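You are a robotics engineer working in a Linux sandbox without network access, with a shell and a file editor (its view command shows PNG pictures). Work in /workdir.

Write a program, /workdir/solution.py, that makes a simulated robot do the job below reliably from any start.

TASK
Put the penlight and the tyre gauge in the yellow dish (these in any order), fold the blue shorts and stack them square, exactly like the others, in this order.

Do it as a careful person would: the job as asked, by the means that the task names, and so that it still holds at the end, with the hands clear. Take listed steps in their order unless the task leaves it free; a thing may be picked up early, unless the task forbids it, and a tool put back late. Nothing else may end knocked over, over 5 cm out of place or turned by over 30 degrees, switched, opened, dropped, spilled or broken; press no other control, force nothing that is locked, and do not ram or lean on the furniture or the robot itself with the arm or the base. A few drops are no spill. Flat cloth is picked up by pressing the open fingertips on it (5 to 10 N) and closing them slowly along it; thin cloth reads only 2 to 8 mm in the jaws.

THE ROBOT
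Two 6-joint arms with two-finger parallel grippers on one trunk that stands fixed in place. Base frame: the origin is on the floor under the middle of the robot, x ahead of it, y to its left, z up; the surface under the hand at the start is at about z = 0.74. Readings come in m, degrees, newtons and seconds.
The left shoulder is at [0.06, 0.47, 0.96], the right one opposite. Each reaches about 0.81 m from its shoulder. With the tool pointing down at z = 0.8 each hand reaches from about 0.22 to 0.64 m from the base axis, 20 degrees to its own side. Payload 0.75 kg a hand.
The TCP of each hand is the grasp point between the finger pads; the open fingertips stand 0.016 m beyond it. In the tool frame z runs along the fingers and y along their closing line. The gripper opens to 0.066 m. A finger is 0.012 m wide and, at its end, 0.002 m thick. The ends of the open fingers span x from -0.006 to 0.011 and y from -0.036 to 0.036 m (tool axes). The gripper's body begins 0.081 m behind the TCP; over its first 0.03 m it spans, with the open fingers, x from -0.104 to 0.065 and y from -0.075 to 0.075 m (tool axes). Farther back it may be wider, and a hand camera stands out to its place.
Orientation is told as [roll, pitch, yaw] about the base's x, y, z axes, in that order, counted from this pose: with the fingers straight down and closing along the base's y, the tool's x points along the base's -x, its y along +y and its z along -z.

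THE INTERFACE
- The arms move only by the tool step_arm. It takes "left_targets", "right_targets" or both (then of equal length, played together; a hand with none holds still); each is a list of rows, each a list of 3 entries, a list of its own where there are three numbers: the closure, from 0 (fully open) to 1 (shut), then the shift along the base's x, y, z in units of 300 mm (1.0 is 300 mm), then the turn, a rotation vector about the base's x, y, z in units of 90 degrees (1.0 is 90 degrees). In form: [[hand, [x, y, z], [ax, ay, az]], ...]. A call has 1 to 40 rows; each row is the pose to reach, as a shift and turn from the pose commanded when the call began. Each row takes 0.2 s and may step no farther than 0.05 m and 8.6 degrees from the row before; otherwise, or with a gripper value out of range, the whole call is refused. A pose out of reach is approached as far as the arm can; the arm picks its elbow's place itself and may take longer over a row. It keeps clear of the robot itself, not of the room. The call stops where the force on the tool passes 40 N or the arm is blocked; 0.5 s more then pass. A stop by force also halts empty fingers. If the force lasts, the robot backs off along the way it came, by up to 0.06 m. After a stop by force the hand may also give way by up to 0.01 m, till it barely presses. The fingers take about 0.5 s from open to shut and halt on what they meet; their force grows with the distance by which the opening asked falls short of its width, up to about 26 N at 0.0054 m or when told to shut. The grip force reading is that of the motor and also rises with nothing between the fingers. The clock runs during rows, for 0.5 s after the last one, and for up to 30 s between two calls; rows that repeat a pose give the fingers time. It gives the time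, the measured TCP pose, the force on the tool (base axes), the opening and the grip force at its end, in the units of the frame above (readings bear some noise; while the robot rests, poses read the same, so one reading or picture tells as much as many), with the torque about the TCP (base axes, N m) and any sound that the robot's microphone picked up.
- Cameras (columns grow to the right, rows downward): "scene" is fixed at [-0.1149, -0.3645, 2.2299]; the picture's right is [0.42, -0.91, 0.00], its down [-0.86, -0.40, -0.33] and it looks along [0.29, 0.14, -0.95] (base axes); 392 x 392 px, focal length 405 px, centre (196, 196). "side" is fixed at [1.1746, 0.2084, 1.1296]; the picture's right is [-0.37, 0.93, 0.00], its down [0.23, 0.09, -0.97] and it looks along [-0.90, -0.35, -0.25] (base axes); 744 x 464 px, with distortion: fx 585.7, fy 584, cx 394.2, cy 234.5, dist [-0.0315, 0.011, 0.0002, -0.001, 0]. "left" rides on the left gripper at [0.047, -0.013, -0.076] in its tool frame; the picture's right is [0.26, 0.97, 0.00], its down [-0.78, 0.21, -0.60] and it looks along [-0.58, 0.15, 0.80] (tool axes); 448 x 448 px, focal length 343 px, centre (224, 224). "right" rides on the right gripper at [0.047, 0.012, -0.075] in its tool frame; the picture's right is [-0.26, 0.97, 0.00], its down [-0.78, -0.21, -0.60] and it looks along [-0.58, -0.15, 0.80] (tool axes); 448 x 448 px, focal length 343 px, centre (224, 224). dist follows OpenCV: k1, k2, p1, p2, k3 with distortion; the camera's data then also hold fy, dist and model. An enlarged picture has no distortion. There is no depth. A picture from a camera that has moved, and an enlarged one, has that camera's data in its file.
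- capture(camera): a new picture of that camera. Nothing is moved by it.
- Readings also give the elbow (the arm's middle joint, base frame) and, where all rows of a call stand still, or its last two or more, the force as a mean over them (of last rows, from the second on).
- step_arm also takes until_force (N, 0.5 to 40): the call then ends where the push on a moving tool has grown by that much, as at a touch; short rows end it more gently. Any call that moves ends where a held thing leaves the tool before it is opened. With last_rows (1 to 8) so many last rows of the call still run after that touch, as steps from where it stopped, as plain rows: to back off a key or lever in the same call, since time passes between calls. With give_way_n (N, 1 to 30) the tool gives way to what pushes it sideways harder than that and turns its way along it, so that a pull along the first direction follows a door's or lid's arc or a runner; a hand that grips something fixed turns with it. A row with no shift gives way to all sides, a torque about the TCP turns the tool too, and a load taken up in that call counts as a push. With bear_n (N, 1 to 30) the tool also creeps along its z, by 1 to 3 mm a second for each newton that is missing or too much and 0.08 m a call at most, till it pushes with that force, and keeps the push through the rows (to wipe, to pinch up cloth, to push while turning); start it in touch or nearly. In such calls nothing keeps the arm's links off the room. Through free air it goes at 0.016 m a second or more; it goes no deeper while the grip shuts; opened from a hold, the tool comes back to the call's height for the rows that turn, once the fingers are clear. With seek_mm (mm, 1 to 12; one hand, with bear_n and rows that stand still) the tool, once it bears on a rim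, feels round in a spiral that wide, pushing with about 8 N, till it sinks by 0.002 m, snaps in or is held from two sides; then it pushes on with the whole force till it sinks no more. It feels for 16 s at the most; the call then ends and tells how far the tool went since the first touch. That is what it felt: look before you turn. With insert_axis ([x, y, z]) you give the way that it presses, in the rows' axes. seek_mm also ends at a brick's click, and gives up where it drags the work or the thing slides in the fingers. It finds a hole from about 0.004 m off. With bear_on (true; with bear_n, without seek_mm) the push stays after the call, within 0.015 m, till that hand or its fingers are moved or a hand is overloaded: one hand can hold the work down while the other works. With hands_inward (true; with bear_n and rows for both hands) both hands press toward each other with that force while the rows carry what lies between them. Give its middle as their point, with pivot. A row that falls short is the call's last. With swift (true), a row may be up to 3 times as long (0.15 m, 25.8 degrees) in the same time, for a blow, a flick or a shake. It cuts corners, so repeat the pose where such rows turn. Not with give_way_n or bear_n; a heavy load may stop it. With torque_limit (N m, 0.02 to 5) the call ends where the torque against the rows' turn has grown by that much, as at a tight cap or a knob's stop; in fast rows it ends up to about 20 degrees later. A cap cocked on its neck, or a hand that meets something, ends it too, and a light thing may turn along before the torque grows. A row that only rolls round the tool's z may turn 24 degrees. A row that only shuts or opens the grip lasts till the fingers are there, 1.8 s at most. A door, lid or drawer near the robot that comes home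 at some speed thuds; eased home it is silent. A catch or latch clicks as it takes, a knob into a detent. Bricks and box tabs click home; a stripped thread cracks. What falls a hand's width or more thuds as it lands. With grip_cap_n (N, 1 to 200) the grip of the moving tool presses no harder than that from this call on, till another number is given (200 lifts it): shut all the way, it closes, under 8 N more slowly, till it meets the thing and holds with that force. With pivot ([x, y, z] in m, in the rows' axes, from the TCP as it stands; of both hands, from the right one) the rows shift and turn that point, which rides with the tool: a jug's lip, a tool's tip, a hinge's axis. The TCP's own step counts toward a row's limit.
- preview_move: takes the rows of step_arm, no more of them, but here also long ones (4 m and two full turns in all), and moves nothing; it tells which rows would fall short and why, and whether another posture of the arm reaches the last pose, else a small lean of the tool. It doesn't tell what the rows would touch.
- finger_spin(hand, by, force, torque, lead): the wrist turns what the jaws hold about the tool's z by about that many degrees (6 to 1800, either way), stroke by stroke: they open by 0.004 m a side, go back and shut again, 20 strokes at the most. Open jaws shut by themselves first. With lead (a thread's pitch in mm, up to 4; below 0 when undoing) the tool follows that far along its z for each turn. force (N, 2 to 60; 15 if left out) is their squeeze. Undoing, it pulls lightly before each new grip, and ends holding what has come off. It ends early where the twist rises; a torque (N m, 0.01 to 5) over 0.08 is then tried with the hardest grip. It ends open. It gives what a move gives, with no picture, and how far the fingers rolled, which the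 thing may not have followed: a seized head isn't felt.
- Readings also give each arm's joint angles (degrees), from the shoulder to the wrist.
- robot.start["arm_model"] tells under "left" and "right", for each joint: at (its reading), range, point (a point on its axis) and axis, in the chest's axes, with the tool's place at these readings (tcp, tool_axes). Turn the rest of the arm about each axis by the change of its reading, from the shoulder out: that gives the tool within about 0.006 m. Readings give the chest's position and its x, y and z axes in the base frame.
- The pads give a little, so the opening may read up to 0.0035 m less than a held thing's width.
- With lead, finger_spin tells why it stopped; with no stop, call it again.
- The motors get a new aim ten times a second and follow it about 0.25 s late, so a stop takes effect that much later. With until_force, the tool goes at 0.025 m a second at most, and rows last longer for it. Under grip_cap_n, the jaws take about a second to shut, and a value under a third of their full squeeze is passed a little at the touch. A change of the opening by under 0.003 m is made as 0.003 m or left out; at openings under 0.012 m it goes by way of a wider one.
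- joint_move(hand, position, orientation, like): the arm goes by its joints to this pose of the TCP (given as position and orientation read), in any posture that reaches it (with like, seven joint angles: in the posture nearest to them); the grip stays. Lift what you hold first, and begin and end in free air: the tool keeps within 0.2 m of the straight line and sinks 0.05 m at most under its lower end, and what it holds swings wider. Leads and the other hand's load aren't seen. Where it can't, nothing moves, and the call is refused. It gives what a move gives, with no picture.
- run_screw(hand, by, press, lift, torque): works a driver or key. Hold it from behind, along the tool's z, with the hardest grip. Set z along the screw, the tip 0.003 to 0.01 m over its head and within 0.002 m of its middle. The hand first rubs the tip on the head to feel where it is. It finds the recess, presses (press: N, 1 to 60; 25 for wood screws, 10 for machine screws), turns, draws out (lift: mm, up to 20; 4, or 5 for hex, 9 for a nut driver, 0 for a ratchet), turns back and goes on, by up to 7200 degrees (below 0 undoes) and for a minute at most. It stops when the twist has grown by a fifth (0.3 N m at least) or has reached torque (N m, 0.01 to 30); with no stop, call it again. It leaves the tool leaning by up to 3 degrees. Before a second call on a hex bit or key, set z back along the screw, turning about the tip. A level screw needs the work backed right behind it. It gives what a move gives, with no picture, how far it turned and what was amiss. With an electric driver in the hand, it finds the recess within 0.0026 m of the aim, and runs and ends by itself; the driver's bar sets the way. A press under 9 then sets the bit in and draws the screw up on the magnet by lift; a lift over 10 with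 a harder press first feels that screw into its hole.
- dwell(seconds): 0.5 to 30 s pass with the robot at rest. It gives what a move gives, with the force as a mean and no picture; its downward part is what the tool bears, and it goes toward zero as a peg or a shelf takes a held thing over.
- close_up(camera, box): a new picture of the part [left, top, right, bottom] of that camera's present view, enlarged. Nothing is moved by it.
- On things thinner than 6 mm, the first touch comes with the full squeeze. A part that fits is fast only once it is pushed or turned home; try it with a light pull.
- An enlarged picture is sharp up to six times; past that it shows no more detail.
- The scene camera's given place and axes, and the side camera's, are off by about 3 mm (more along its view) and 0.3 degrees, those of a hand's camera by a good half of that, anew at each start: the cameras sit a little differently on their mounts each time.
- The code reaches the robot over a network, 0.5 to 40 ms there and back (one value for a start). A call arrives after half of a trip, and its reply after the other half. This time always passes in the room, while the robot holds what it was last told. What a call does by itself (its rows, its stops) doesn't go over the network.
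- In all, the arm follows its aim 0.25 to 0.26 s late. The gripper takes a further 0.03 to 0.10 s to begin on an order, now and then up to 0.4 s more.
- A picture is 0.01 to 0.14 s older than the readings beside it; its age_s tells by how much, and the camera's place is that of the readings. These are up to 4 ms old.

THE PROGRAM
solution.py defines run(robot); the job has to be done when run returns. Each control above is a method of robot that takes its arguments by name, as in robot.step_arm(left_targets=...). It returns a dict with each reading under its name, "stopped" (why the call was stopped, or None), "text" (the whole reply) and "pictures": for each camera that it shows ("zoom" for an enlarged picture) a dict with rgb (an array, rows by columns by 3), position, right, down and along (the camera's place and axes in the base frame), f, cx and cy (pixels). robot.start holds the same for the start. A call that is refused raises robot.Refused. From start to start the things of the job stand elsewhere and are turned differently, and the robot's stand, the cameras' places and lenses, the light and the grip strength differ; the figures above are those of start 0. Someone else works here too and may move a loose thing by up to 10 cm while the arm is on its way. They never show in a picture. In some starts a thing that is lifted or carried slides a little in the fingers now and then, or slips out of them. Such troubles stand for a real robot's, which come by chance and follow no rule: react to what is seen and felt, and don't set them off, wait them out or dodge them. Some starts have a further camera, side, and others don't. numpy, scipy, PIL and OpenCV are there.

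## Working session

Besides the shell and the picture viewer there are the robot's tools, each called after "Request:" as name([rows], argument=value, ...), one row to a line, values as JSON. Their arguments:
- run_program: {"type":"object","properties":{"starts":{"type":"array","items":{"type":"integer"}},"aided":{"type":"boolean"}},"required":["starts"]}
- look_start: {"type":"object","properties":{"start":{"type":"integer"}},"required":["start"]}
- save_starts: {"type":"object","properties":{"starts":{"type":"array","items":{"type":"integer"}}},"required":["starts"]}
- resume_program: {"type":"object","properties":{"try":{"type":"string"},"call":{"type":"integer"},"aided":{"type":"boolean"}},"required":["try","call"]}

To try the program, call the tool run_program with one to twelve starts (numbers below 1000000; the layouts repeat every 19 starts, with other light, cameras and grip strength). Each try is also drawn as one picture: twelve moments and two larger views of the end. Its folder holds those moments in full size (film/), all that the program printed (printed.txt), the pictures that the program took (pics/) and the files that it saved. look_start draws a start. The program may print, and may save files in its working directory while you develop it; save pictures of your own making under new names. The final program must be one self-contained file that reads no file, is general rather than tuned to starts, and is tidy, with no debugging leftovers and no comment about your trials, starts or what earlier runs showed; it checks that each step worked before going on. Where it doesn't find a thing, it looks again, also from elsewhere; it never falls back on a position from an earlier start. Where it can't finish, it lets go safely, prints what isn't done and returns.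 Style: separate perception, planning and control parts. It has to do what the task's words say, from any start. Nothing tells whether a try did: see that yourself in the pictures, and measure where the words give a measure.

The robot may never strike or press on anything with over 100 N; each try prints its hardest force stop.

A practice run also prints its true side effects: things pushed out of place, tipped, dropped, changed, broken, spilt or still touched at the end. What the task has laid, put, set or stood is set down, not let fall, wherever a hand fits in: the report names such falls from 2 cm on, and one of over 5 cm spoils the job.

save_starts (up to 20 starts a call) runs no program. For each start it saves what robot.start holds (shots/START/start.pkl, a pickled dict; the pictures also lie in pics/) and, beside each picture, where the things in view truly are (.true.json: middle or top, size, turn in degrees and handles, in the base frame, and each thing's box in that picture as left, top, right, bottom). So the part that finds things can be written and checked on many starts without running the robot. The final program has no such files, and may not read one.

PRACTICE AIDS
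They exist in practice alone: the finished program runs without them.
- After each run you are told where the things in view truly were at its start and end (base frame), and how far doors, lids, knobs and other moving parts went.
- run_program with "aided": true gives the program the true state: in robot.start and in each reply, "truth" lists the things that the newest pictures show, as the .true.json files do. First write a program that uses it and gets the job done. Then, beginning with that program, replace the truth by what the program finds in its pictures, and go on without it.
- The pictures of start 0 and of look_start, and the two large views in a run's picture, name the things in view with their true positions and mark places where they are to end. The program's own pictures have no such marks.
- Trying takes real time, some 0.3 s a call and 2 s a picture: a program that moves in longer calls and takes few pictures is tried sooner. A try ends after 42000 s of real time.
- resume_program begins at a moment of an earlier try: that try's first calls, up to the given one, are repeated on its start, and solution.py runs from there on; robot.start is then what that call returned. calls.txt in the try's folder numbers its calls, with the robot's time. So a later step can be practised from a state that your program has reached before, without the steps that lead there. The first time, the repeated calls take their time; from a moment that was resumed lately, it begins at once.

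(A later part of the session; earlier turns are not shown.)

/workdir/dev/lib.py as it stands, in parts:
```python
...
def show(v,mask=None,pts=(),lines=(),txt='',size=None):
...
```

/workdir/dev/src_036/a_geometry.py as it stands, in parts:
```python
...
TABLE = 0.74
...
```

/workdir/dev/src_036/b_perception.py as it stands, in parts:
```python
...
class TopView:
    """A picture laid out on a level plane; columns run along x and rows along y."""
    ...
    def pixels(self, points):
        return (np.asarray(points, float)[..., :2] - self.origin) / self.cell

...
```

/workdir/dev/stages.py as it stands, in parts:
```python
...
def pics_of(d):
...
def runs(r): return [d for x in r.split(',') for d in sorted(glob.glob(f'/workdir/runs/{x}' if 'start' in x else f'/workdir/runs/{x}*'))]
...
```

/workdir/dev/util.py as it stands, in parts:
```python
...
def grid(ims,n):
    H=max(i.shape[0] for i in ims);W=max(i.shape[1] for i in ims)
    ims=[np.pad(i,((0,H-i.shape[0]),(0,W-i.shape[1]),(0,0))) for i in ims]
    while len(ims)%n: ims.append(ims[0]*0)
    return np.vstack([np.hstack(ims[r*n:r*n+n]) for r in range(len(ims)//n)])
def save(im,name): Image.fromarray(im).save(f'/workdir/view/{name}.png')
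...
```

View /workdir/view/a.png

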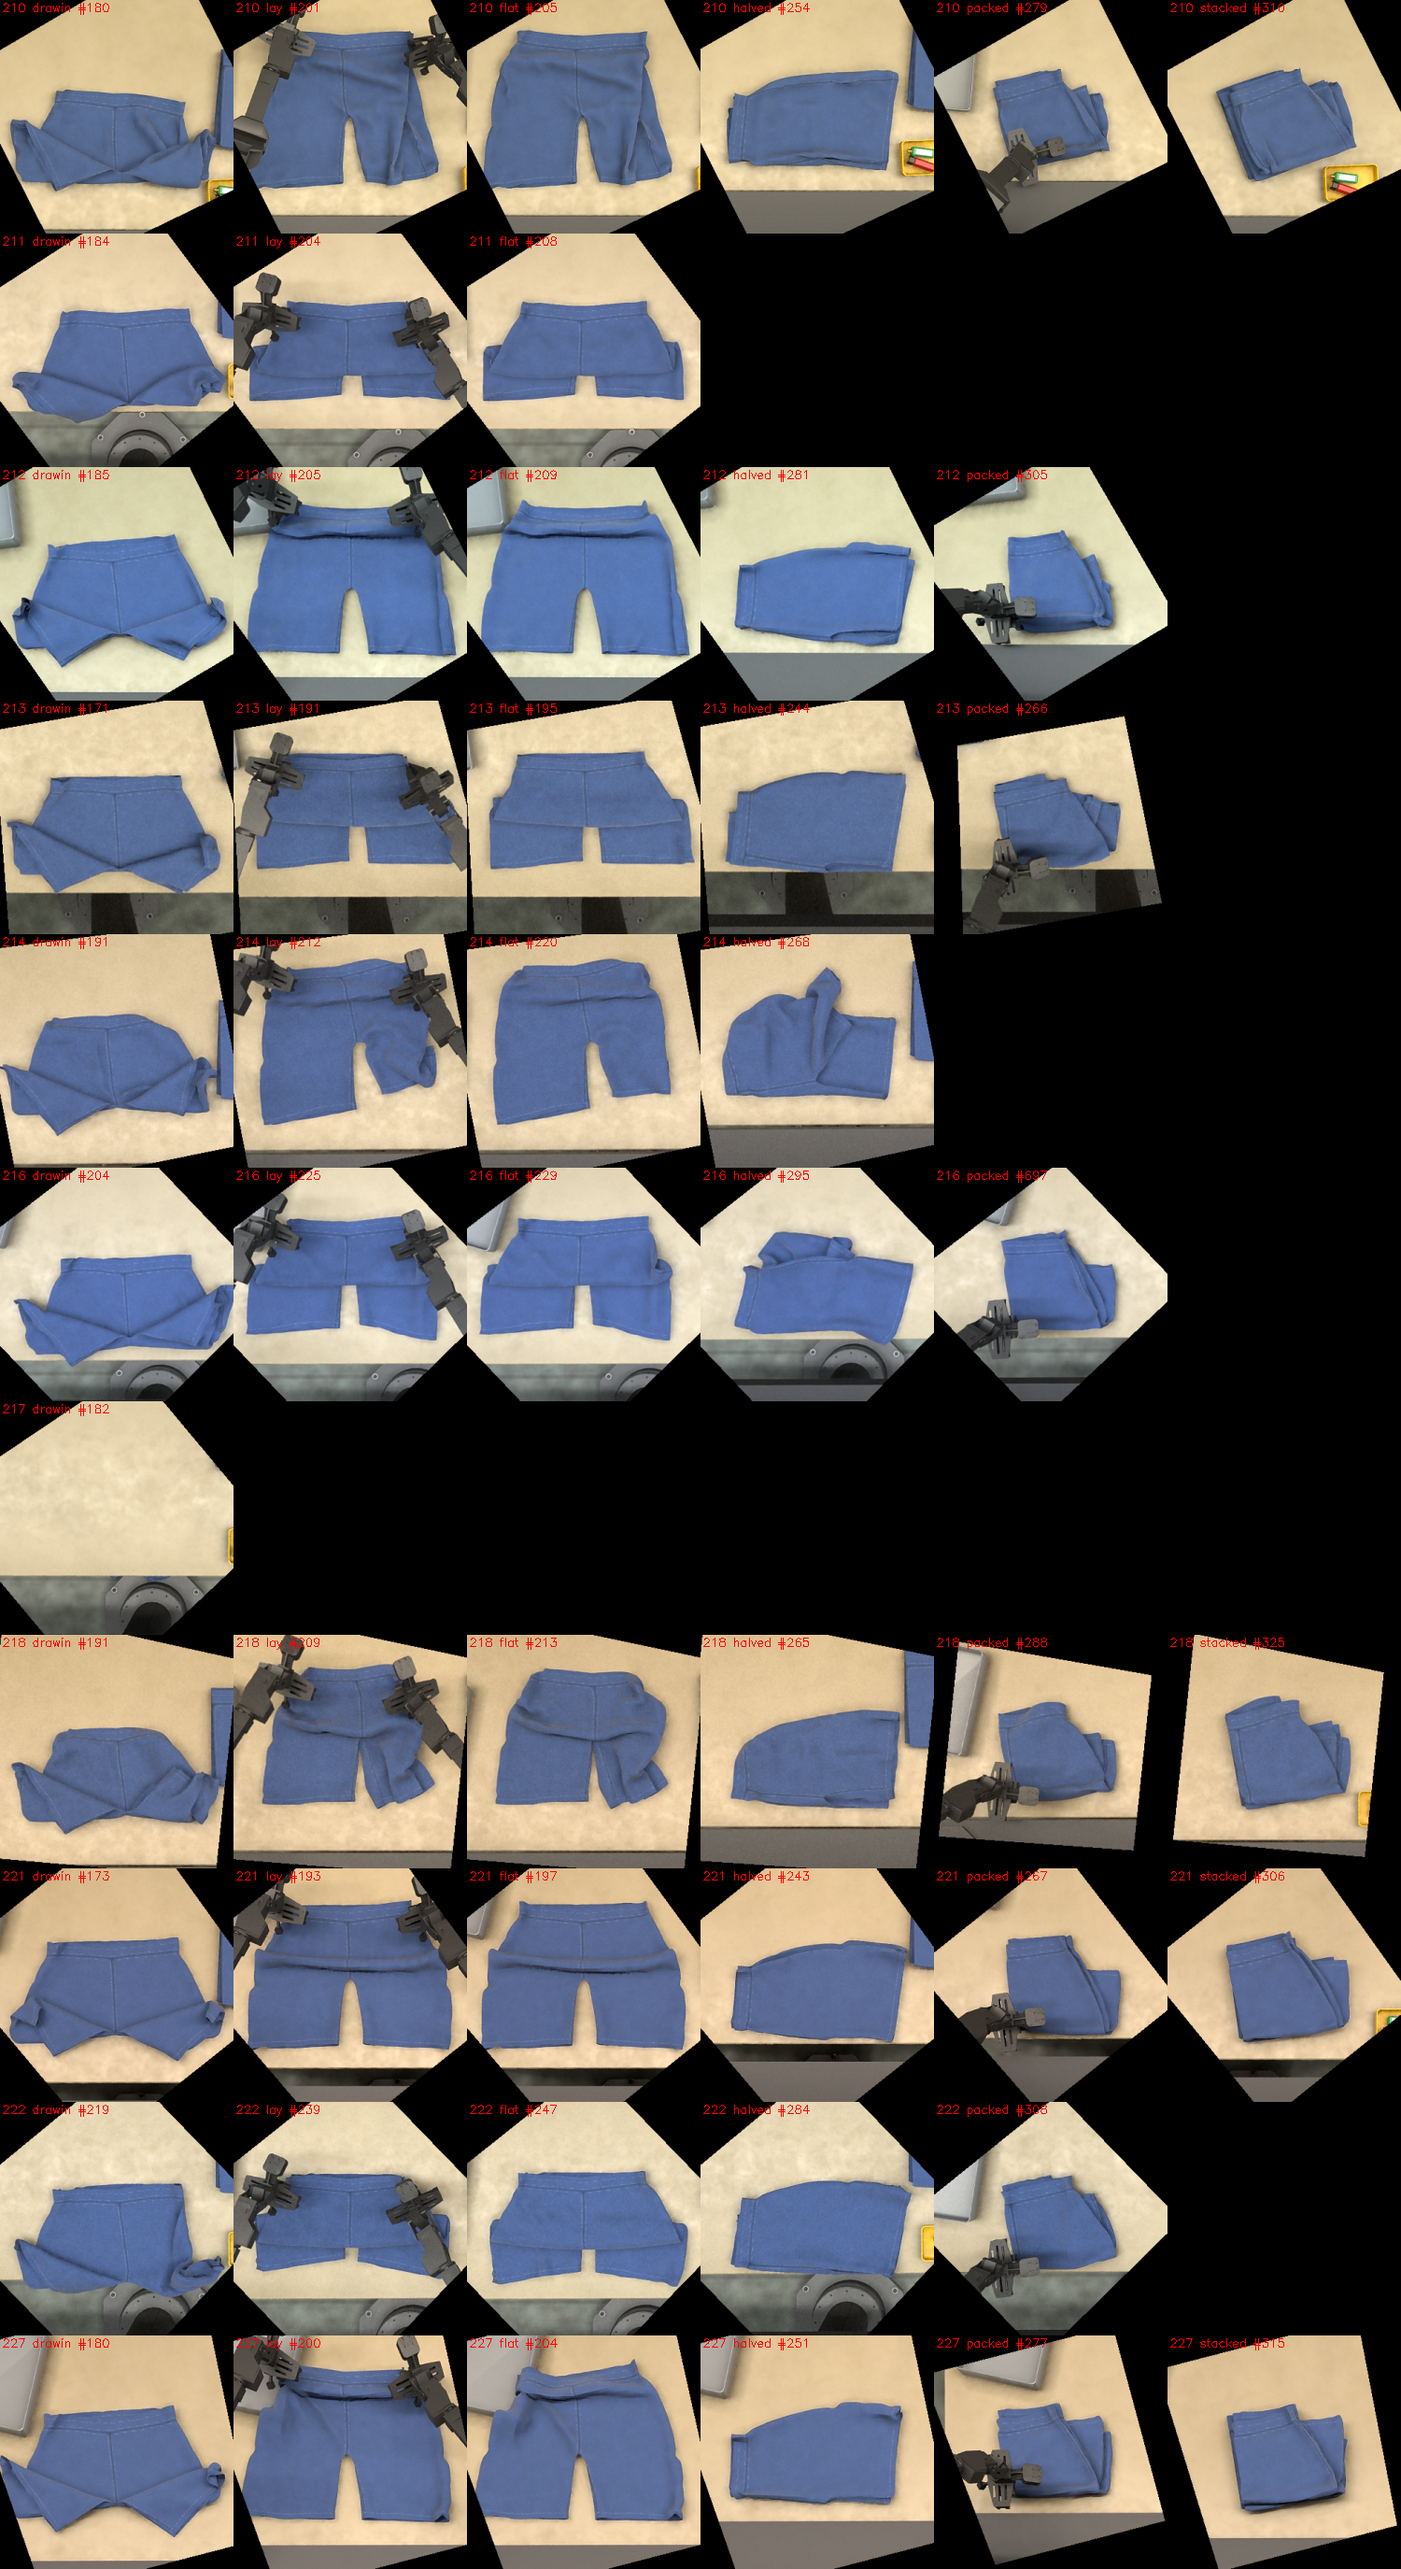

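```bash
cd /workdir && cat src/a_plans.py
```

```text
# ----------------------------------------------------------------------------
# Planning: places for the rigid things
# ----------------------------------------------------------------------------

def touches(box, point, margin):
    return bool((np.abs(box.frame.local(point)) < np.array([box.length, box.width]) / 2 + margin).all())


def lies_in(thing, dish):
    ends = thing.frame.world([(-thing.length / 2, 0), (thing.length / 2, 0)])
    return all(touches(dish, end, -0.005) for end in ends)


def picking_hand(thing):
    return "right" if distance(thing.frame.origin, SHOULDER["right"]) < 0.595 else "left"


def relay_place(table, tray, neighbour):
    """A free place near the table's edge that both hands reach."""
    places = [np.array([max(table.near + x, 0.275), y]) for x in (0.09, 0.12) for y in np.arange(-0.1, 0.06, 0.02)]

    def cost(place):
        crowding = 0.3 * (touches(tray, place, 0.06) + touches(neighbour, place, 0.06))
        return max(distance(place, SHOULDER["left"]), distance(place, SHOULDER["right"]) + 0.02) + crowding

    return Frame(min(places, key=cost), 90.0)


def raking(point):
    """The path that rakes a thing out from under the robot's platform."""
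    return at(point - (0.03, 0), TABLE + 0.006), at((0.265, point[1]), TABLE + 0.006)


def way_past(tray, start, end):
    """Points on the straight way between two others, drawn towards the robot where the tray stands in it."""
    points = [(start + share * (end - start))[:2] for share in SHARES]
    for point in points:
        while touches(tray, point, 0.05) and point[0] > 0.25:
            point[0] -= 0.01
    return points


def tray_aside(table, tray):
    """The nearest place for the tray that leaves room for the shorts and keeps them in the left hand's reach."""
    rim = Frame(np.zeros(2), tray.frame.angle).world(along_outline(rectangle(tray.length, tray.width), 0.02))
    steps = np.stack(np.meshgrid(np.arange(0, 0.36, 0.01), np.arange(0, 0.36, 0.01)), -1).reshape(-1, 2)
    places = tray.frame.origin + steps
    x, y = np.moveaxis(places[:, None] + rim, -1, 0)
    in_the_way = np.maximum(0.29 - y, np.minimum(0.43 - y, table.front + 0.33 - x)).max(axis=1)
    off_table = y.max(axis=1) - (table.left - 0.01)
    too_far = np.linalg.norm(places - SHOULDER["left"][:2], axis=1) - 0.725
    cost = np.linalg.norm(steps, axis=1) + np.clip([5 * in_the_way, 20 * off_table, 20 * too_far], 0, None).sum(axis=0)
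    return Frame(places[np.argmin(cost)], tray.frame.angle)


def tray_hold(tray, goal):
    """The place on a wall, and the heading across it, by which the tray slides to a goal with the least turning."""
    holds = [((-tray.length / 2, y), 0.0) for y in np.arange(-0.07, 0.071, 0.02)]
    holds += [((x, tray.width / 2), 90.0) for x in np.arange(-0.1, 0.101, 0.02)]
    across = left_of(unit(tray.frame.local(goal.origin)))

    def cost(hold):
        reach = max(distance(frame.world(hold[0]), SHOULDER["left"]) for frame in (tray.frame, goal))
        return abs(across @ hold[0]) + 0.2 * max(reach - 0.58, 0) + 5 * max(reach - 0.66, 0)

    return min(holds, key=cost)


def place_in_dish(dish, neighbour):
    """Where a thing goes in the dish's frame: beside its neighbour, if that lies there."""
    side = np.sign(dish.frame.local(neighbour.frame.origin)[1]) if lies_in(neighbour, dish) else 1.0
    return np.array([0.0, -0.017 * side])


# ----------------------------------------------------------------------------
# Planning: the cloth's way
# ----------------------------------------------------------------------------

FAR_REACH = 0.71
# How far to the left the shorts' centre line lies while they are spread out.
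FOLDING_LINE = 0.085
# The line along which the shorts are trailed by their legs.
TRAIL = Frame(np.array([0.0, 0.02]), 0.0)


def leftmost_reach(x, reach=FAR_REACH):
    """How far to the left the right hand gets at this distance ahead."""
    return SHOULDER["right"][1] + np.sqrt(max(reach ** 2 - (x - SHOULDER["right"][0]) ** 2, 0))


def room_ahead(frame, half_span, reach):
    """How far ahead of a frame both hands get, side by side."""
    rooms = []
    for hand in HANDS:
        behind, aside = frame.local(SHOULDER[hand]) - (0, SIDE[hand] * half_span)
        rooms.append(behind + np.sqrt(max(reach ** 2 - aside ** 2, 0)))
    return min(rooms)


def reaching(hand, position, lean, twist=0.0):
    """A place for one hand, whose fingers lean the way the arm points."""
    return {hand: (position, bearing(hand, position) + twist, (lean, bearing(hand, position)))}


def two_handed(frame, half_span, stations, yaws, ground=TABLE):
    """Places for both hands, side by side, at stations (ahead, height) of a frame."""
    return [{hand: (at(frame.world((ahead, SIDE[hand] * half_span)), ground + height), yaws[hand] + frame.angle)
             for hand in HANDS} for ahead, height in stations]


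def drawing_out(edge, drop):
    """Stations that drag the lower edge of hanging cloth away from the robot, to this distance ahead."""
    start = max(edge - 0.08, 0.245)
    return [(start, drop + 0.07), (start + 0.01, drop - 0.01), (start + 0.12, drop - 0.055), (edge + drop - 0.18, 0.30)]


# Stations that drag the waistband towards the robot till both hands reach it well, and fold the legs back.
DRAWING_IN = [(0.7, 0.53), (0.69, 0.455), (0.58, 0.415), (0.37, 0.32), (0.365, 0.19), (0.43, 0.055)]


def outward_lay(hems, waist, drop):
    """Stations that lay the shorts out between two distances ahead; what does not fit in between is laid in a pleat."""
    pleat = [(waist - 0.22, 0.21)] if waist - hems < drop - 0.045 else []
    return drawing_out(hems, drop) + pleat + [(waist - 0.035, 0.055), (waist, 0.035)]


def cross_fold(widths):
    """How far from the waist the fold runs, and its slant, such that the legs' ends come out as wide as the pile's."""
    slant = np.clip(min((0.311 - width) / (2 * (along - 0.27)) for along, width in widths.items()), 0, 0.09)
    return 0.262 - 0.06 * slant, slant


def inward_lay(drop, start):
    """Stations that brush the long and then the short edge of hanging cloth over the ground, towards the robot."""
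    touch = min(start - 0.115, 0.27)
    return [(start, drop + 0.07), (start - 0.015, drop + 0.015), (start - 0.09, drop - 0.03),
            (touch, 0.2), (touch - 0.085, 0.17), (0.04, 0.06), (0.0, 0.03)]


# An inward lay so short that little slides over the pile's far edge.
PILE_LAY = [(0.34, 0.33), (0.33, 0.265), (0.25, 0.245), (0.225, 0.195), (0.16, 0.168), (0.04, 0.06), (0.0, 0.03)]


# ----------------------------------------------------------------------------
# Planning: the pile's way
# ----------------------------------------------------------------------------

# The pile slides like a body of this radius of gyration when it is pressed on top, and when it is pushed by a side.
DRAG_GYRATION, PUSH_GYRATION = 0.13, 0.11


def pile_offset(frame, goal):
    """How far the pile's outline is from where it should be."""
    return np.linalg.norm(frame.world(FOLDED) - goal.world(FOLDED), axis=1).max()


def lies_near(frame, goal, gap, turn):
    return distance(frame.world(PILE_MIDDLE), goal.world(PILE_MIDDLE)) < gap and abs(frame.angle - goal.angle) < turn


def pile_aside(table, pile, dish):
    """Where the pile leaves room for the shorts while they are spread out."""
    if pile.world(FOLDED)[:, 1].max() < FOLDING_LINE - 0.32:
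        return pile
    behind_dish = dish.frame.origin[0] + dish.width / 2 + 0.035
    return Frame(np.array([max(pile.origin[0], behind_dish), max(FOLDING_LINE - 0.35, table.right + 0.30)]), 0.0)


def stacking_place(table, dish):
    """Where both hands reach over the pile, clear of the dish."""
    best, outline = np.array([max(table.near - 0.015, 0.26), -0.025, 12.0]), along_outline(FOLDED, 0.015)
    changes = sorted(np.ndindex(16, 5, 3), key=lambda change: np.dot(change, (1, 0.8, 1)))
    places = [Frame(np.array([x, y]), angle) for x, y, angle in best + np.array(changes) * (0.01, 0.01, 4)]
    return next((place for place in places if not any(touches(dish, point, 0.015) for point in place.world(outline))), places[0])


def waiting_place(table, stacking, half_span):
    """Where the hands set the folded shorts down while the pile is fetched."""
    return Frame(np.array([max(table.near + 0.05, 0.265), stacking.origin[1] + 0.335 - half_span]), stacking.angle - 7)


def pile_motions(angle, holds, paths, dish, gyration):
    """While points of the pile follow paths: its last headings, how errors of heading grow, and how far it shoves the dish."""
    holds, paths = holds @ (1, 1j), paths @ (1, 1j)
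    arms = holds - PILE_MIDDLE @ (1, 1j)
    angles, growth = [np.radians(angle) + np.zeros(len(holds))], 0.0
    for step in np.diff(paths).T:
        moment = step * np.conj(arms * np.exp(1j * angles[-1])) / (gyration ** 2 + np.abs(arms) ** 2)
        angles.append(angles[-1] + moment.imag)
        growth = growth - moment.real
    angles = np.stack(angles, axis=1)
    rim = dish.frame.world(along_outline(rectangle(dish.length, dish.width), 0.05)) @ (1, 1j)
    local = (rim - paths[..., None]) * np.exp(-1j * angles[..., None]) + holds[:, None, None]
    overlap = np.minimum(local.real + 0.02, 0.175 - np.abs(local.imag + 0.15)).max(axis=-1)
    return np.degrees(angles[:, -1]), np.exp(growth), overlap


def plan_drag(frame, goal, dish):
    """The path for a fingertip on the pile that brings it closest to a goal, past the dish."""
    spots = [(x, y) for x in np.arange(0.035, 0.24, 0.025) for y in -np.arange(0.035, 0.26, 0.025) if x < 0.17 or y > -0.16]
    bends = [(0.5, 0.0)] + [(share, bulge) for share in (0.15, 0.5, 0.85) for bulge in (0.04, 0.08, 0.14)]
    holds = np.repeat(spots, len(bends), axis=0)
    shares, bulges = np.tile(bends, (len(spots), 1)).T[..., None]
    starts, ends = frame.world(holds), goal.world(holds)
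    vias = starts + shares * (ends - starts) + bulges * (1, 0)
    paths = np.concatenate([np.linspace(starts, vias, 10, endpoint=False, axis=1), np.linspace(vias, ends, 11, axis=1)], axis=1)
    angles, growth, overlap = pile_motions(frame.angle, holds, paths, dish, DRAG_GYRATION)
    shove = (overlap.max(axis=1) - overlap[:, [0, -1]].max(axis=1).clip(0, 0.02)).clip(0)
    reach = np.linalg.norm(paths - SHOULDER["right"][:2], axis=-1).max(axis=1)
    cost = np.abs(angles - goal.angle) + 2 * growth + 30 * bulges[:, 0] + 1500 * shove
    cost += 30 * (reach - 0.58).clip(0) + 3000 * (reach - FAR_REACH).clip(0)
    best = np.argmin(cost)
    return [starts[best], vias[best], ends[best]]


# The rectangle that the folded shorts have to fill, in the pile's frame.
STACK = Box(Frame(np.array([0.139, -0.154]), 0.0), 0.278, 0.314)


Push = namedtuple("Push", "hand side hold start way length")
# Places on the pile's sides, each with the heading that leads into the pile.
PUSH_SPOTS = ([(x, 0, -90) for x in np.arange(0.03, 0.24, 0.025)] + [(0, -y, 0) for y in np.arange(0.045, 0.23, 0.025)]
              + [(0.272, -y, 180) for y in (0.045, 0.095, 0.145)] + [(x, -0.29, 90) for x in (0.07, 0.1, 0.13, 0.16)])
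PUSHES = np.array([(*spot, skew, length) for spot in PUSH_SPOTS for skew in (-15, 0, 15)
                   for length in (0.008, 0.018, 0.035, 0.06, 0.1, 0.15)])
PUSH_RUN_UP = 0.035
PUSH_HEIGHT = TABLE + 0.016


def wrist_reach(hand, points, headings):
    """How far from the shoulder the wrist has to be for pushes with the fingers pointing their way."""
    offsets = (points - SHOULDER[hand][:2]) @ (1, 1j)
    leans = headings + wrapped(np.angle(offsets, deg=True) - headings).clip(-65, 65)
    return np.abs(offsets - 0.135 * np.exp(1j * np.radians(leans)))


def turned(points, angles):
    products = points @ (1, 1j) * np.exp(1j * np.radians(angles))
    return np.stack([products.real, products.imag], axis=-1)


def pile_misses(origins, angles, goal):
    """How badly poses of the pile miss a goal; what lies beyond it is hard to draw back."""
    offsets = origins + turned(PILE_MIDDLE, angles) - goal.world(PILE_MIDDLE)
    gaps = np.linalg.norm(offsets, axis=-1)
    return gaps + 3 * (gaps - 0.015).clip(0, 0.04) + offsets[..., 0].clip(0) + 0.002 * np.abs(angles - goal.angle)


def first_push(frame, goal, dish, barred, depth=8, breadth=80):
    """Searches for a series of pushes that takes the pile to a goal past the dish, and gives the first one's number or -1."""
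    origins, angles, costs, firsts = frame.origin[None], np.array([frame.angle]), np.zeros(1), None
    ranking = [(pile_misses(*frame, goal) - 0.003, -1)]
    for _ in range(depth):
        states, moves = (grid.ravel() for grid in np.indices((len(angles), len(PUSHES))))
        holds, (sides, skews, lengths) = PUSHES[moves, :2], PUSHES[moves, 2:].T
        headings = angles[states] + sides + skews
        starts, ways = origins[states] + turned(holds, angles[states]), direction(headings).T
        run_ups, ends = starts - PUSH_RUN_UP * ways, starts + lengths[:, None] * ways
        reach = np.min([np.maximum(wrist_reach(hand, run_ups, headings), wrist_reach(hand, ends, headings)) for hand in HANDS], axis=0)
        angles, _, overlap = pile_motions(angles[states], holds, np.linspace(starts, ends, 5, axis=1), dish, PUSH_GYRATION)
        origins, firsts = ends - turned(holds, angles), moves if firsts is None else firsts[states]
        misses = pile_misses(origins, angles, goal)
        costs = costs[states] + 0.003 + 0.03 * misses + 0.00005 * np.abs(skews) + 0.3 * (reach - 0.57).clip(0)
        costs += 3 * (overlap[:, 1:].max(axis=1) + 0.12 * lengths - overlap[:, 0].clip(0.016)).clip(0)
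        blocked = (np.abs(dish.frame.local(run_ups)) < np.array([dish.length, dish.width]) / 2 + 0.025).all(axis=1)
        blocked |= (reach > 0.585) | (run_ups[:, 0] - 0.03 * ways[:, 0] < PLATFORM_EDGE + 0.06)
        blocked |= origins[:, 0] < min(frame.origin[0], 0.26) - 0.02
        costs += 10 * (blocked | np.isin(firsts, barred))
        order = np.argsort(costs + misses)
        ranking.append(((costs + misses)[order[0]], firsts[order[0]]))
        cells = np.rint(np.column_stack([origins[order] / 0.035, angles[order] / 10])) @ (1, 1e3, 1e6)
        kept = order[np.sort(np.unique(cells, return_index=True)[1])[:breadth]]
        origins, angles, costs, firsts = origins[kept], angles[kept], costs[kept], firsts[kept]
    return min(ranking)[1]


def plan_push(frame, goal, dish):
    """The next push towards a goal that a hand can make, or None if there is none or no need of one."""
    if lies_near(frame, goal, 0.02, 11):
        return None
    barred = []
    for _ in range(25):
        barred.append(first_push(frame, goal, dish, barred))
        if barred[-1] < 0:
            break
        x, y, side, skew, length = PUSHES[barred[-1]]
        start, way = frame.world((x, y)), direction(frame.angle + side + skew)
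        path = [at(start + step * way, PUSH_HEIGHT) for step in (-PUSH_RUN_UP, length)]
        costs = {hand: path_options(hand, path, way)[1].min(initial=np.inf) for hand in HANDS}
        hand = min(costs, key=costs.get)
        if np.isfinite(costs[hand]):
            return Push(hand, side, np.array([x, y]), start, way, length)
    return None
```

```bash
cd /workdir && cat src/b_qcloth.py; for d in runs/036_*; do echo "== $d"; grep -E "= (measure_strip|measure_pack|measure_overhang|cross_fold)|SETBACK" $d/log.txt | cut -c1-200; done
```

```text
Tip = namedtuple("Tip", "point inward sharpness", defaults=(1.0,))


def inward_at(view, cloth, point, radius):
    return unit(view.points[cloth & view.within(point, radius)].mean(axis=0) - point)


def cloth_tips(view, cloth, bare, radius=0.022):
    """Corners of the cloth's silhouette that stand out over bare ground."""
    size = int(radius / view.cell)
    disk = cv2.getStructuringElement(cv2.MORPH_ELLIPSE, (2 * size + 1,) * 2).astype(np.float32)
    cloth = view.grown(view.grown(cloth, -0.003), 0.003)
    share = cv2.filter2D((bare & ~cloth).astype(np.float32), -1, disk / disk.sum())
    share *= cloth & ~ndimage.binary_erosion(cloth)
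    peaks = (share > 0.53) & (share < 0.8) & (share == ndimage.maximum_filter(share, 2 * size))
    return [Tip(point, inward_at(view, cloth, point, radius), sharpness)
            for point, sharpness in zip(view.points[peaks], share[peaks])]


def tip_near(view, point, radius=0.03):
    """The cloth's corner close to where it is expected, or None."""
    cloth = view.coloured("blue")
    tips = cloth_tips(view, cloth, view.seen, 0.016)
    tips = [tip for tip in tips if distance(tip.point, point) < radius]
    return max(tips, key=lambda tip: tip.sharpness - 4 * distance(tip.point, point), default=None)


def outermost_tip(tips, expected):
    """Of the corners close to a frame's origin, a sharp one that lies farthest back, or None."""
    def cost(tip):
        return expected.local(tip.point)[0] + 3 * max(distance(tip.point, expected.origin) - 0.045, 0) - 0.15 * tip.sharpness

    return min((tip for tip in tips if distance(tip.point, expected.origin) < 0.12), key=cost, default=None)


def farthest_tip(view, cloth, way):
    """Where the cloth's silhouette reaches farthest in a direction, or None if there is none."""
    cloth = view.grown(largest_patch(view.grown(cloth, -0.003)), 0.003)
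    point = max(view.points[cloth], key=lambda point: point @ way, default=None)
    return None if point is None else Tip(point, inward_at(view, cloth, point, 0.025))


def trailing_waist_ends(view, cloth, tips, way):
    """Two corners, one for each hand, with a straight edge of a waistband's length between them that faces this way along x."""
    pairs = [{"left": left, "right": right} for left, right in itertools.permutations(tips, 2)
             if 0.3 < distance(left.point, right.point) < 0.41 and left.point[1] - right.point[1] > 0.25]
    for pair in sorted(pairs, key=lambda pair: -sum(way * tip.point[0] + 0.3 * tip.sharpness for tip in pair.values())):
        ends = {hand: tip.point for hand, tip in pair.items()}
        inside, outside = (view.sample(cloth, frame_between(ends).world(np.linspace((ahead, -0.13), (ahead, 0.13))))
                           for ahead in (-0.03 * way, 0.04 * way))
        if inside.all() and not outside.any():
            return ends
    return None


def run_end(view, mask, start, way, longest):
    """How far a patch goes on from a point in it."""
    steps = np.arange(0, longest, view.cell)
    inside = view.sample(mask, start + steps[:, None] * way)
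    return longest if inside.all() else steps[np.argmin(inside)]


def inner_hem_corners(view, cloth, guess):
    """The corners of the left and right leg beside the gap between them, or None."""
    brightness = view.channels[2]
    size = int(0.014 / view.cell) | 1
    cloth = cloth & (brightness > 0.68 * ndimage.grey_closing(brightness, (size, size)))
    cloth = view.grown(view.grown(cloth, -0.003), 0.003)
    local = guess.local(view.points)
    across = cv2.morphologyEx(cloth.astype(np.uint8), cv2.MORPH_CLOSE, np.ones((int(0.08 / view.cell) | 1, 1), np.uint8),
                              borderType=cv2.BORDER_CONSTANT, borderValue=0) > 0
    gap = across & ~cloth & view.seen & (np.abs(local) < (0.14, 0.1)).all(axis=-1)
    labels, count = ndimage.label(ndimage.binary_dilation(gap))
    patches = [gap & (labels == label) for label in range(1, count + 1)]
    gap = max(patches, key=lambda patch: np.ptp(local[patch][:, 0]), default=None)
    if gap is None or np.ptp(local[gap][:, 0]) < 0.015:
        return None
    points = local[gap]
    end = points[:, 0].max()
    mouth = points[np.abs(points[:, 0] - max(end - 0.018, points[:, 0].min())) < 0.004]
    corners = []
    for side, edge in ((1, mouth[:, 1].max()), (-1, mouth[:, 1].min())):
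        start = guess.world((mouth[0, 0], edge + side * 0.013))
        corners.append(guess.world((mouth[0, 0] + run_end(view, cloth, start, direction(guess.angle), 0.06), edge)))
    return np.array(corners)


def edge_point(view, mask, frame, start, angle, longest=0.3):
    """Where a patch ends on the way from a point of a frame along one of its headings."""
    start, way = frame.world(start), direction(frame.angle + angle)
    return start + way * run_end(view, mask, start, way, longest)


def fit_garment(view, mask, outline, angles, hidden=None):
    """Fits an outline to a patch of cloth, trying it at several headings."""
    centre = view.points[mask].mean(axis=0)
    middle = along_outline(outline).mean(axis=0)
    return fit_outline(view, mask, outline, [Frame(Frame(centre, angle).world(-middle), angle) for angle in angles], hidden)


def measure_strip(view, cloth):
    """The frame of the halved shorts, from the waist end of their fold, and how well they match their outline."""
    frame, misfit = fit_garment(view, cloth, HALVED, (-90,))
    first, last = (edge_point(view, cloth, frame, (along, 0.12), -90) for along in (0.04, 0.23))
    frame = Frame(first, heading(last - first))
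    waist = frame.local(edge_point(view, cloth, frame, (0.06, 0.09), 180))[0]
    return Frame(frame.world((waist, 0)), frame.angle), misfit


def strip_edge(view, cloth, strip, along, side):
    """How far from the strip's fold its outer edge (side 1) or its inner edge (side -1) lies."""
    return strip.local(edge_point(view, cloth, strip, (along, 0.13), 90 * side))[1]


def measure_pack(view, cloth, hidden, angle):
    """The tightest rectangle round the twice folded shorts, and how well they match their outline."""
    points, boxes = view.points[view.grown(view.grown(cloth, -0.004), 0.004)], []
    for frame in (Frame(np.zeros(2), angle + turn) for turn in np.arange(-7, 7.1, 0.5)):
        local = frame.local(points)
        low, high = local.min(axis=0), local.max(axis=0)
        boxes.append(Box(Frame(frame.world((low + high) / 2), frame.angle), *(high - low)))
    return min(boxes, key=lambda box: box.length + box.width), fit_garment(view, cloth, FOLDED, (angle,), hidden)[1]


def measure_overhang(view, frame, box):
    """How far the pile and all that lies on it stand out of a box in its frame: behind and to the right, ahead and to the left."""
    cloth = view.grown(largest_patch(view.grown(view.coloured("blue"), -0.004)), 0.004)
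    local = box.frame.local(frame.local(view.points[view.top_face(cloth, PILE_TOP - TABLE - 0.01)]))
    return np.array([-local.min(axis=0), local.max(axis=0)]) - (box.length / 2, box.width / 2)
== runs/036_start209
== runs/036_start210
   = measure_strip (F([0.268 0.259] -93.5), 0.004)
   = cross_fold (0.257, 0.085)
   = measure_pack (Box(F([0.368 0.227] 12.0) 0.256x0.298), 0.012)
   = measure_overhang [[0.006, 0.008], [-0.004, 0.001]]
== runs/036_start211
SETBACK the right hand does not reach [0.49 0.09 0.76]
SETBACK the right hand does not reach [0.46 0.12 0.76]
SETBACK the right hand does not reach [0.42 0.12 0.76]
== runs/036_start212
   = measure_strip (F([0.274 0.247] -100.9), 0.004)
   = cross_fold (0.262, 0.003)
   = measure_pack (Box(F([0.372 0.194] 6.5) 0.281x0.283), 0.007)
SETBACK the shorts are not folded neatly
   = measure_strip (F([0.308 0.263] -103.3), 0.011)
SETBACK the shorts are not halved neatly
SETBACK the waistband is not found
   = measure_strip (F([0.271 0.242] -95.4), 0.005)
   = cross_fold (0.257, 0.090)
== runs/036_start213
   = measure_strip (F([0.306 0.259] -95.5), 0.006)
   = cross_fold (0.260, 0.038)
   = measure_pack (Box(F([0.424 0.193] 5.0) 0.265x0.349), 0.012)
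SETBACK the shorts are not folded neatly
SETBACK the waistband is not found
SETBACK the right hand does not reach [0.41 0.11 0.76]
== runs/036_start214
   = measure_strip (F([0.264 0.271] -90.7), 0.014)
SETBACK the shorts are not halved neatly
SETBACK the waistband is not found
== runs/036_start216
   = measure_strip (F([0.31  0.217] -91.2), 0.016)
SETBACK the shorts are not halved neatly
SETBACK the waistband is not found
   = measure_strip (F([0.317 0.229] -97.4), 0.004)
   = cross_fold (0.257, 0.088)
   = measure_pack (Box(F([0.44  0.186] 4.5) 0.280x0.310), 0.006)
== runs/036_start217
SETBACK the shorts are not where they should be
SETBACK the shorts are not to be seen
SETBACK the shorts are not to be seen
SETBACK the shorts are not to be seen
SETBACK the shorts are not to be seen
SETBACK the shorts are not to be seen
SETBACK the shorts are not to be seen
SETBACK the shorts are not to be seen
SETBACK the shorts are not to be seen
SETBACK the shorts are not to be seen
SETBACK the shorts are not to be seen
SETBACK the shorts are not to be seen
== runs/036_start218
   = measure_strip (F([0.256 0.245] -95.6), 0.007)
   = cross_fold (0.258, 0.068)
   = measure_pack (Box(F([0.367 0.2  ] 9.5) 0.275x0.313), 0.012)
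   = measure_overhang [[0.004, 0.008], [0.017, 0.001]]
   = measure_pack (Box(F([0.353 0.172] -2.0) 0.269x0.346), 0.017)
SETBACK the shorts are not folded neatly
   = measure_strip (F([0.289 0.248] -105.5), 0.009)
SETBACK the shorts are not halved neatly
   = measure_strip (F([0.304 0.27 ] -105.8), 0.008)
   = cross_fold (0.259, 0.050)
   = measure_pack (Box(F([0.369 0.203] 12.0) 0.306x0.325), 0.018)
SETBACK the shorts are not folded neatly
== runs/036_start221
   = measure_strip (F([0.271 0.247] -98.1), 0.003)
   = cross_fold (0.259, 0.050)
   = measure_pack (Box(F([0.374 0.178] 0.0) 0.276x0.318), 0.009)
   = measure_overhang [[0.002, 0.008], [0.003, 0.001]]
== runs/036_start222
   = measure_strip (F([0.344 0.239] -94.9), 0.005)
   = cross_fold (0.257, 0.090)
   = measure_pack (Box(F([0.465 0.211] 12.0) 0.271x0.291), 0.010)
SETBACK the pile does not slide to its place
   = measure_strip (F([0.348 0.233] -89.9), 0.012)
SETBACK the shorts are not halved neatly
SETBACK the right hand does not reach [0.46 0.1  0.76]
SETBACK the left hand does not reach [0.71 0.17 0.76]
== runs/036_start227
   = measure_strip (F([0.266 0.255] -95.0), 0.003)
   = cross_fold (0.259, 0.050)
   = measure_pack (Box(F([0.371 0.208] 4.0) 0.260x0.316), 0.009)
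   = measure_overhang [[-0.002, 0.004], [-0.005, 0.001]]
```

```bash
cd /workdir && cat dev/t_band.py | head -40; python3 dev/stages.py 036_start210,036_start221,036_start227,036_start218 480 3 packed:zoom:0 stacked:zoom:0 push:zoom:-1
```

```text
src=open('/workdir/dev/stages.py').read().split("if __name__")[0]; exec(src)
ims=[]
for spec in sys.argv[1].split(','):
    r,st,k=spec.split(':'); d='/workdir/runs/'+r
    q=[q for q in pics_of(d) if q['stage']==st and q['cam']=='zoom'][int(k)]
    m=re.search(r'cloth (\[\[.*\]\]) neck (\[[^\]]*\])',q['line']); C=np.array(eval(m[1])); n=np.array(eval(m[2]))
    v=TopView(pic(q['file']),C[2:,:2].mean(0),0.22,TABLE+0.005,0.0008)
    im=show(v,pts=[C[2:,:2],n[:2]],size=550)[150:420].copy(); im=np.clip((im.astype(float)-20)*1.5,0,255).astype(np.uint8); cv2.putText(im,spec+(' P+' if C[0,1]>C[1,1] else ' P-'),(2,12),0,0.45,(255,0,0),1); ims.append(im)
save(grid(ims,3),'a')
```

View /workdir/view/a.png

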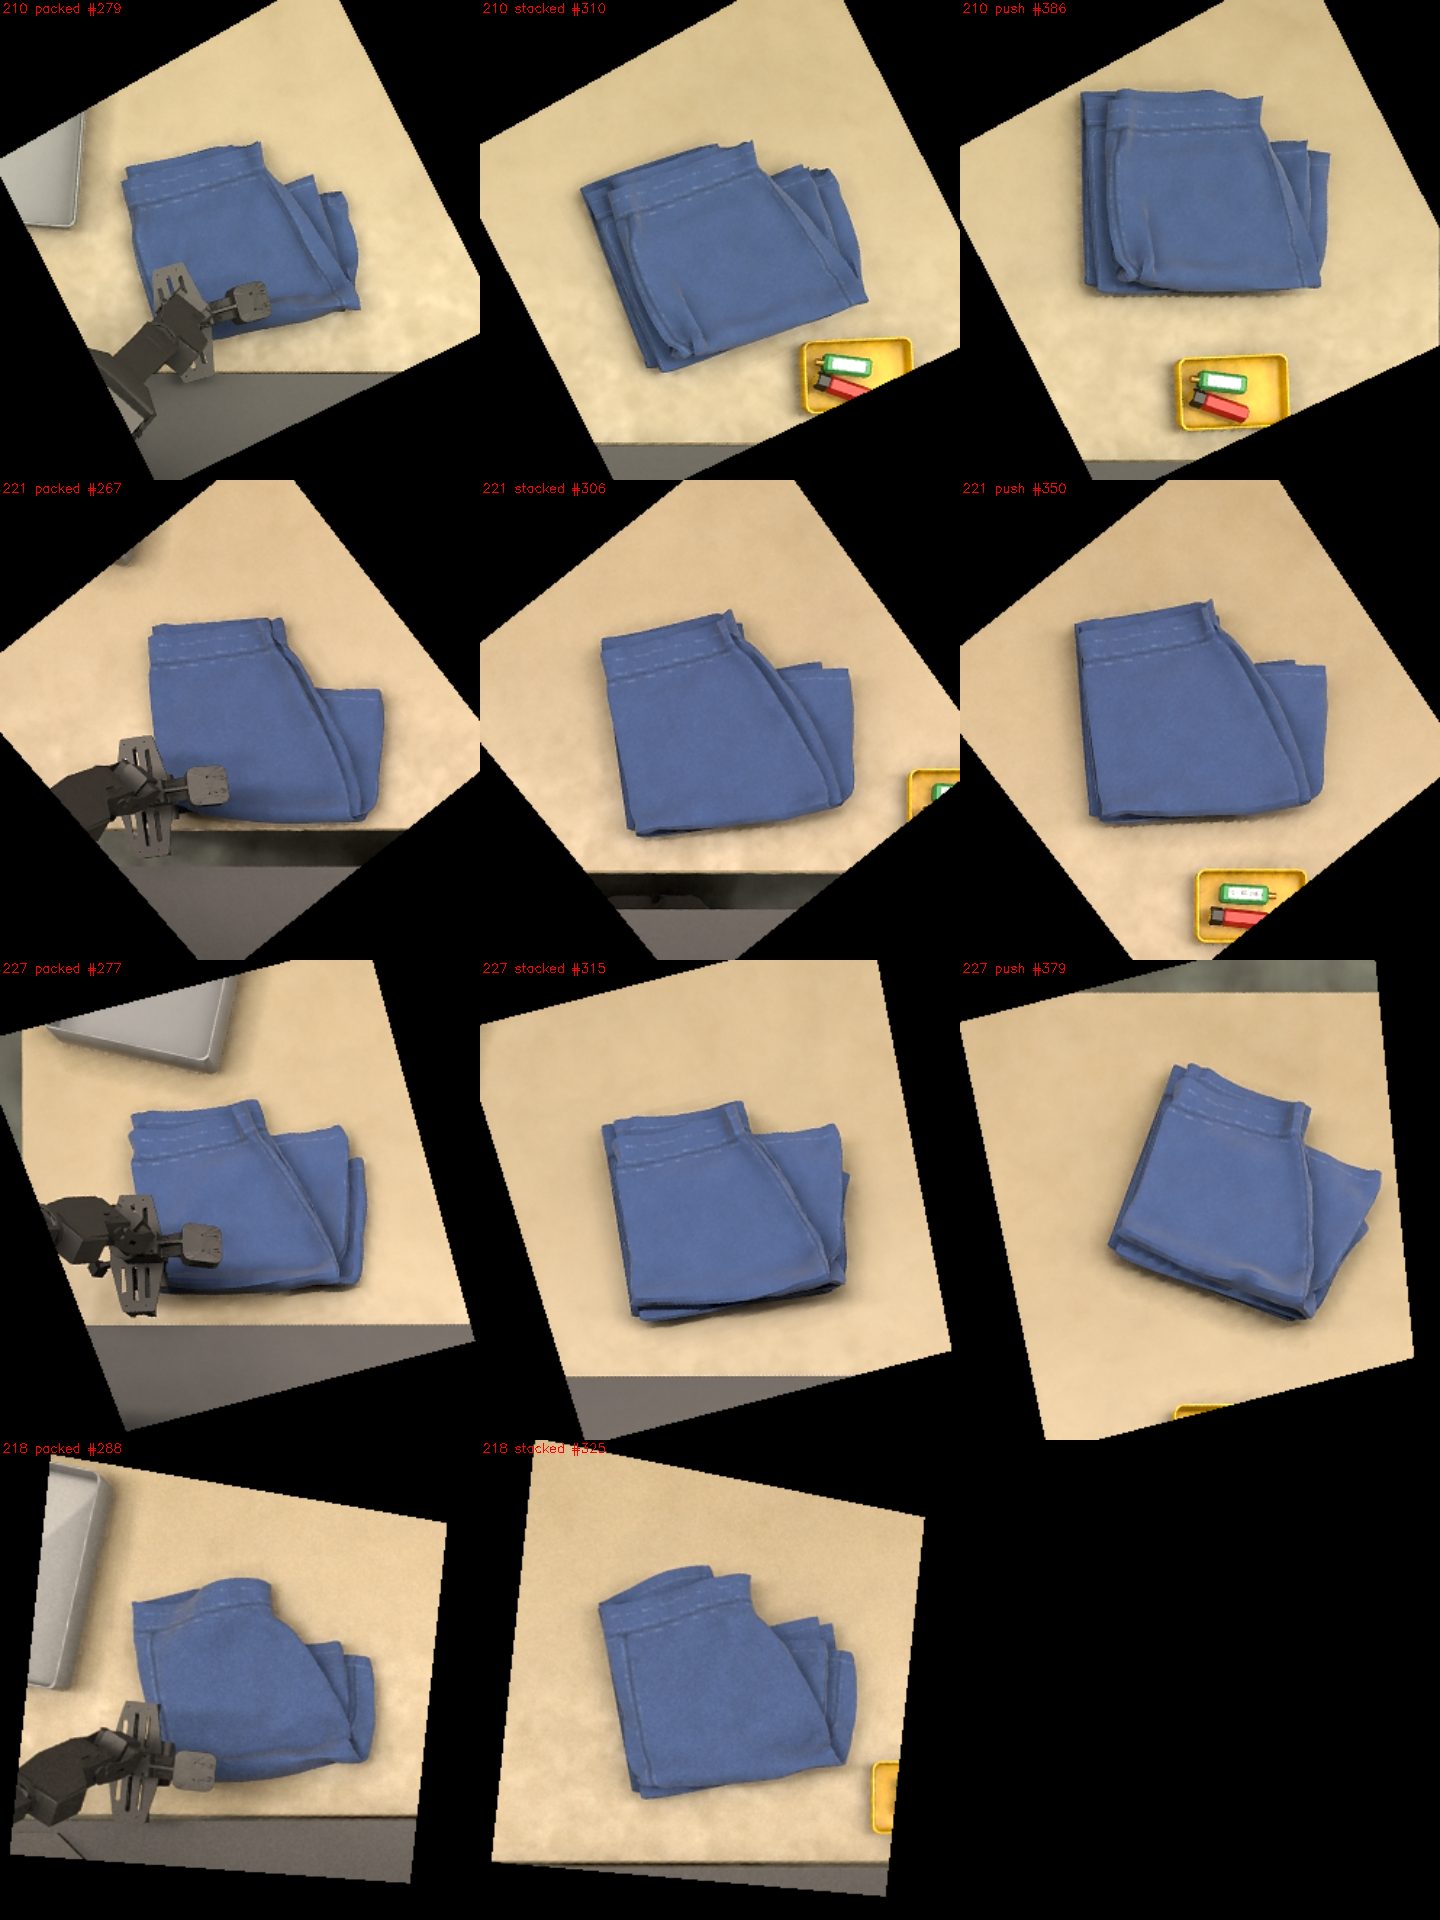

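```bash
cd /workdir && cat dev/t_trail.py; cat > dev/t_loop.py <<'E'
src=open('/workdir/dev/stages.py').read().split("if __name__")[0]; exec(src)
ims=[]; S=int(sys.argv[2]); lo=int(sys.argv[4]) if len(sys.argv)>4 else 0; hi=int(sys.argv[5]) if len(sys.argv)>5 else 9999
for d in runs(sys.argv[1]):
    for q in pics_of(d):
        if q['cam']=='zoom' and q['stage'] in ('trail','drawin') and lo<=q['n']<=hi:
            m=re.search(r'cloth (\[\[.*\]\]) neck (\[[^\]]*\])',q['line'])
            v=TopView(pic(q['file']),(0.5,0.02),0.36,TABLE+0.01,0.002)
            im=show(v,size=S,txt=f"{d.split('start')[1]} {q['stage']} #{q['n']} "+('N' if 'None' in q['next'] else 'Y'))
            if m:
                C=np.array(eval(m[1])); n=len(v.rgb); k=S/n
                for c,name in zip(C,'ABCD'):
                    p=tuple(int(round(k*(n-0.5-u))) for u in v.pixels(c)[::-1]); cv2.putText(im,name,(min(max(p[0]-4,0),S-10),min(max(p[1]+4,24),S-2)),0,0.45,(255,255,0),1)
            ims.append(im)
save(grid(ims,int(sys.argv[3])),'a')
E
python3 dev/t_loop.py 036_start214,036_start216 250 7 270
```

```text
# t_trail.py RUNS : each look at the trailing shorts, with the true corners
src=open('/workdir/dev/stages.py').read().split("if __name__")[0]; exec(src)
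ims=[]
for d in runs(sys.argv[1]):
    L=open(d+'/log.txt').read()
    for q in pics_of(d):
        if q['stage']=='trail' and q['cam']=='zoom':
            p=pic(q['file']); ok='None' not in q['next']
            ims.append(show(zoom_view(p),txt=f"{d.split('start')[1]} #{q['n']} {ok}",size=300))
save(grid(ims,5),'a'); print(len(ims))
```

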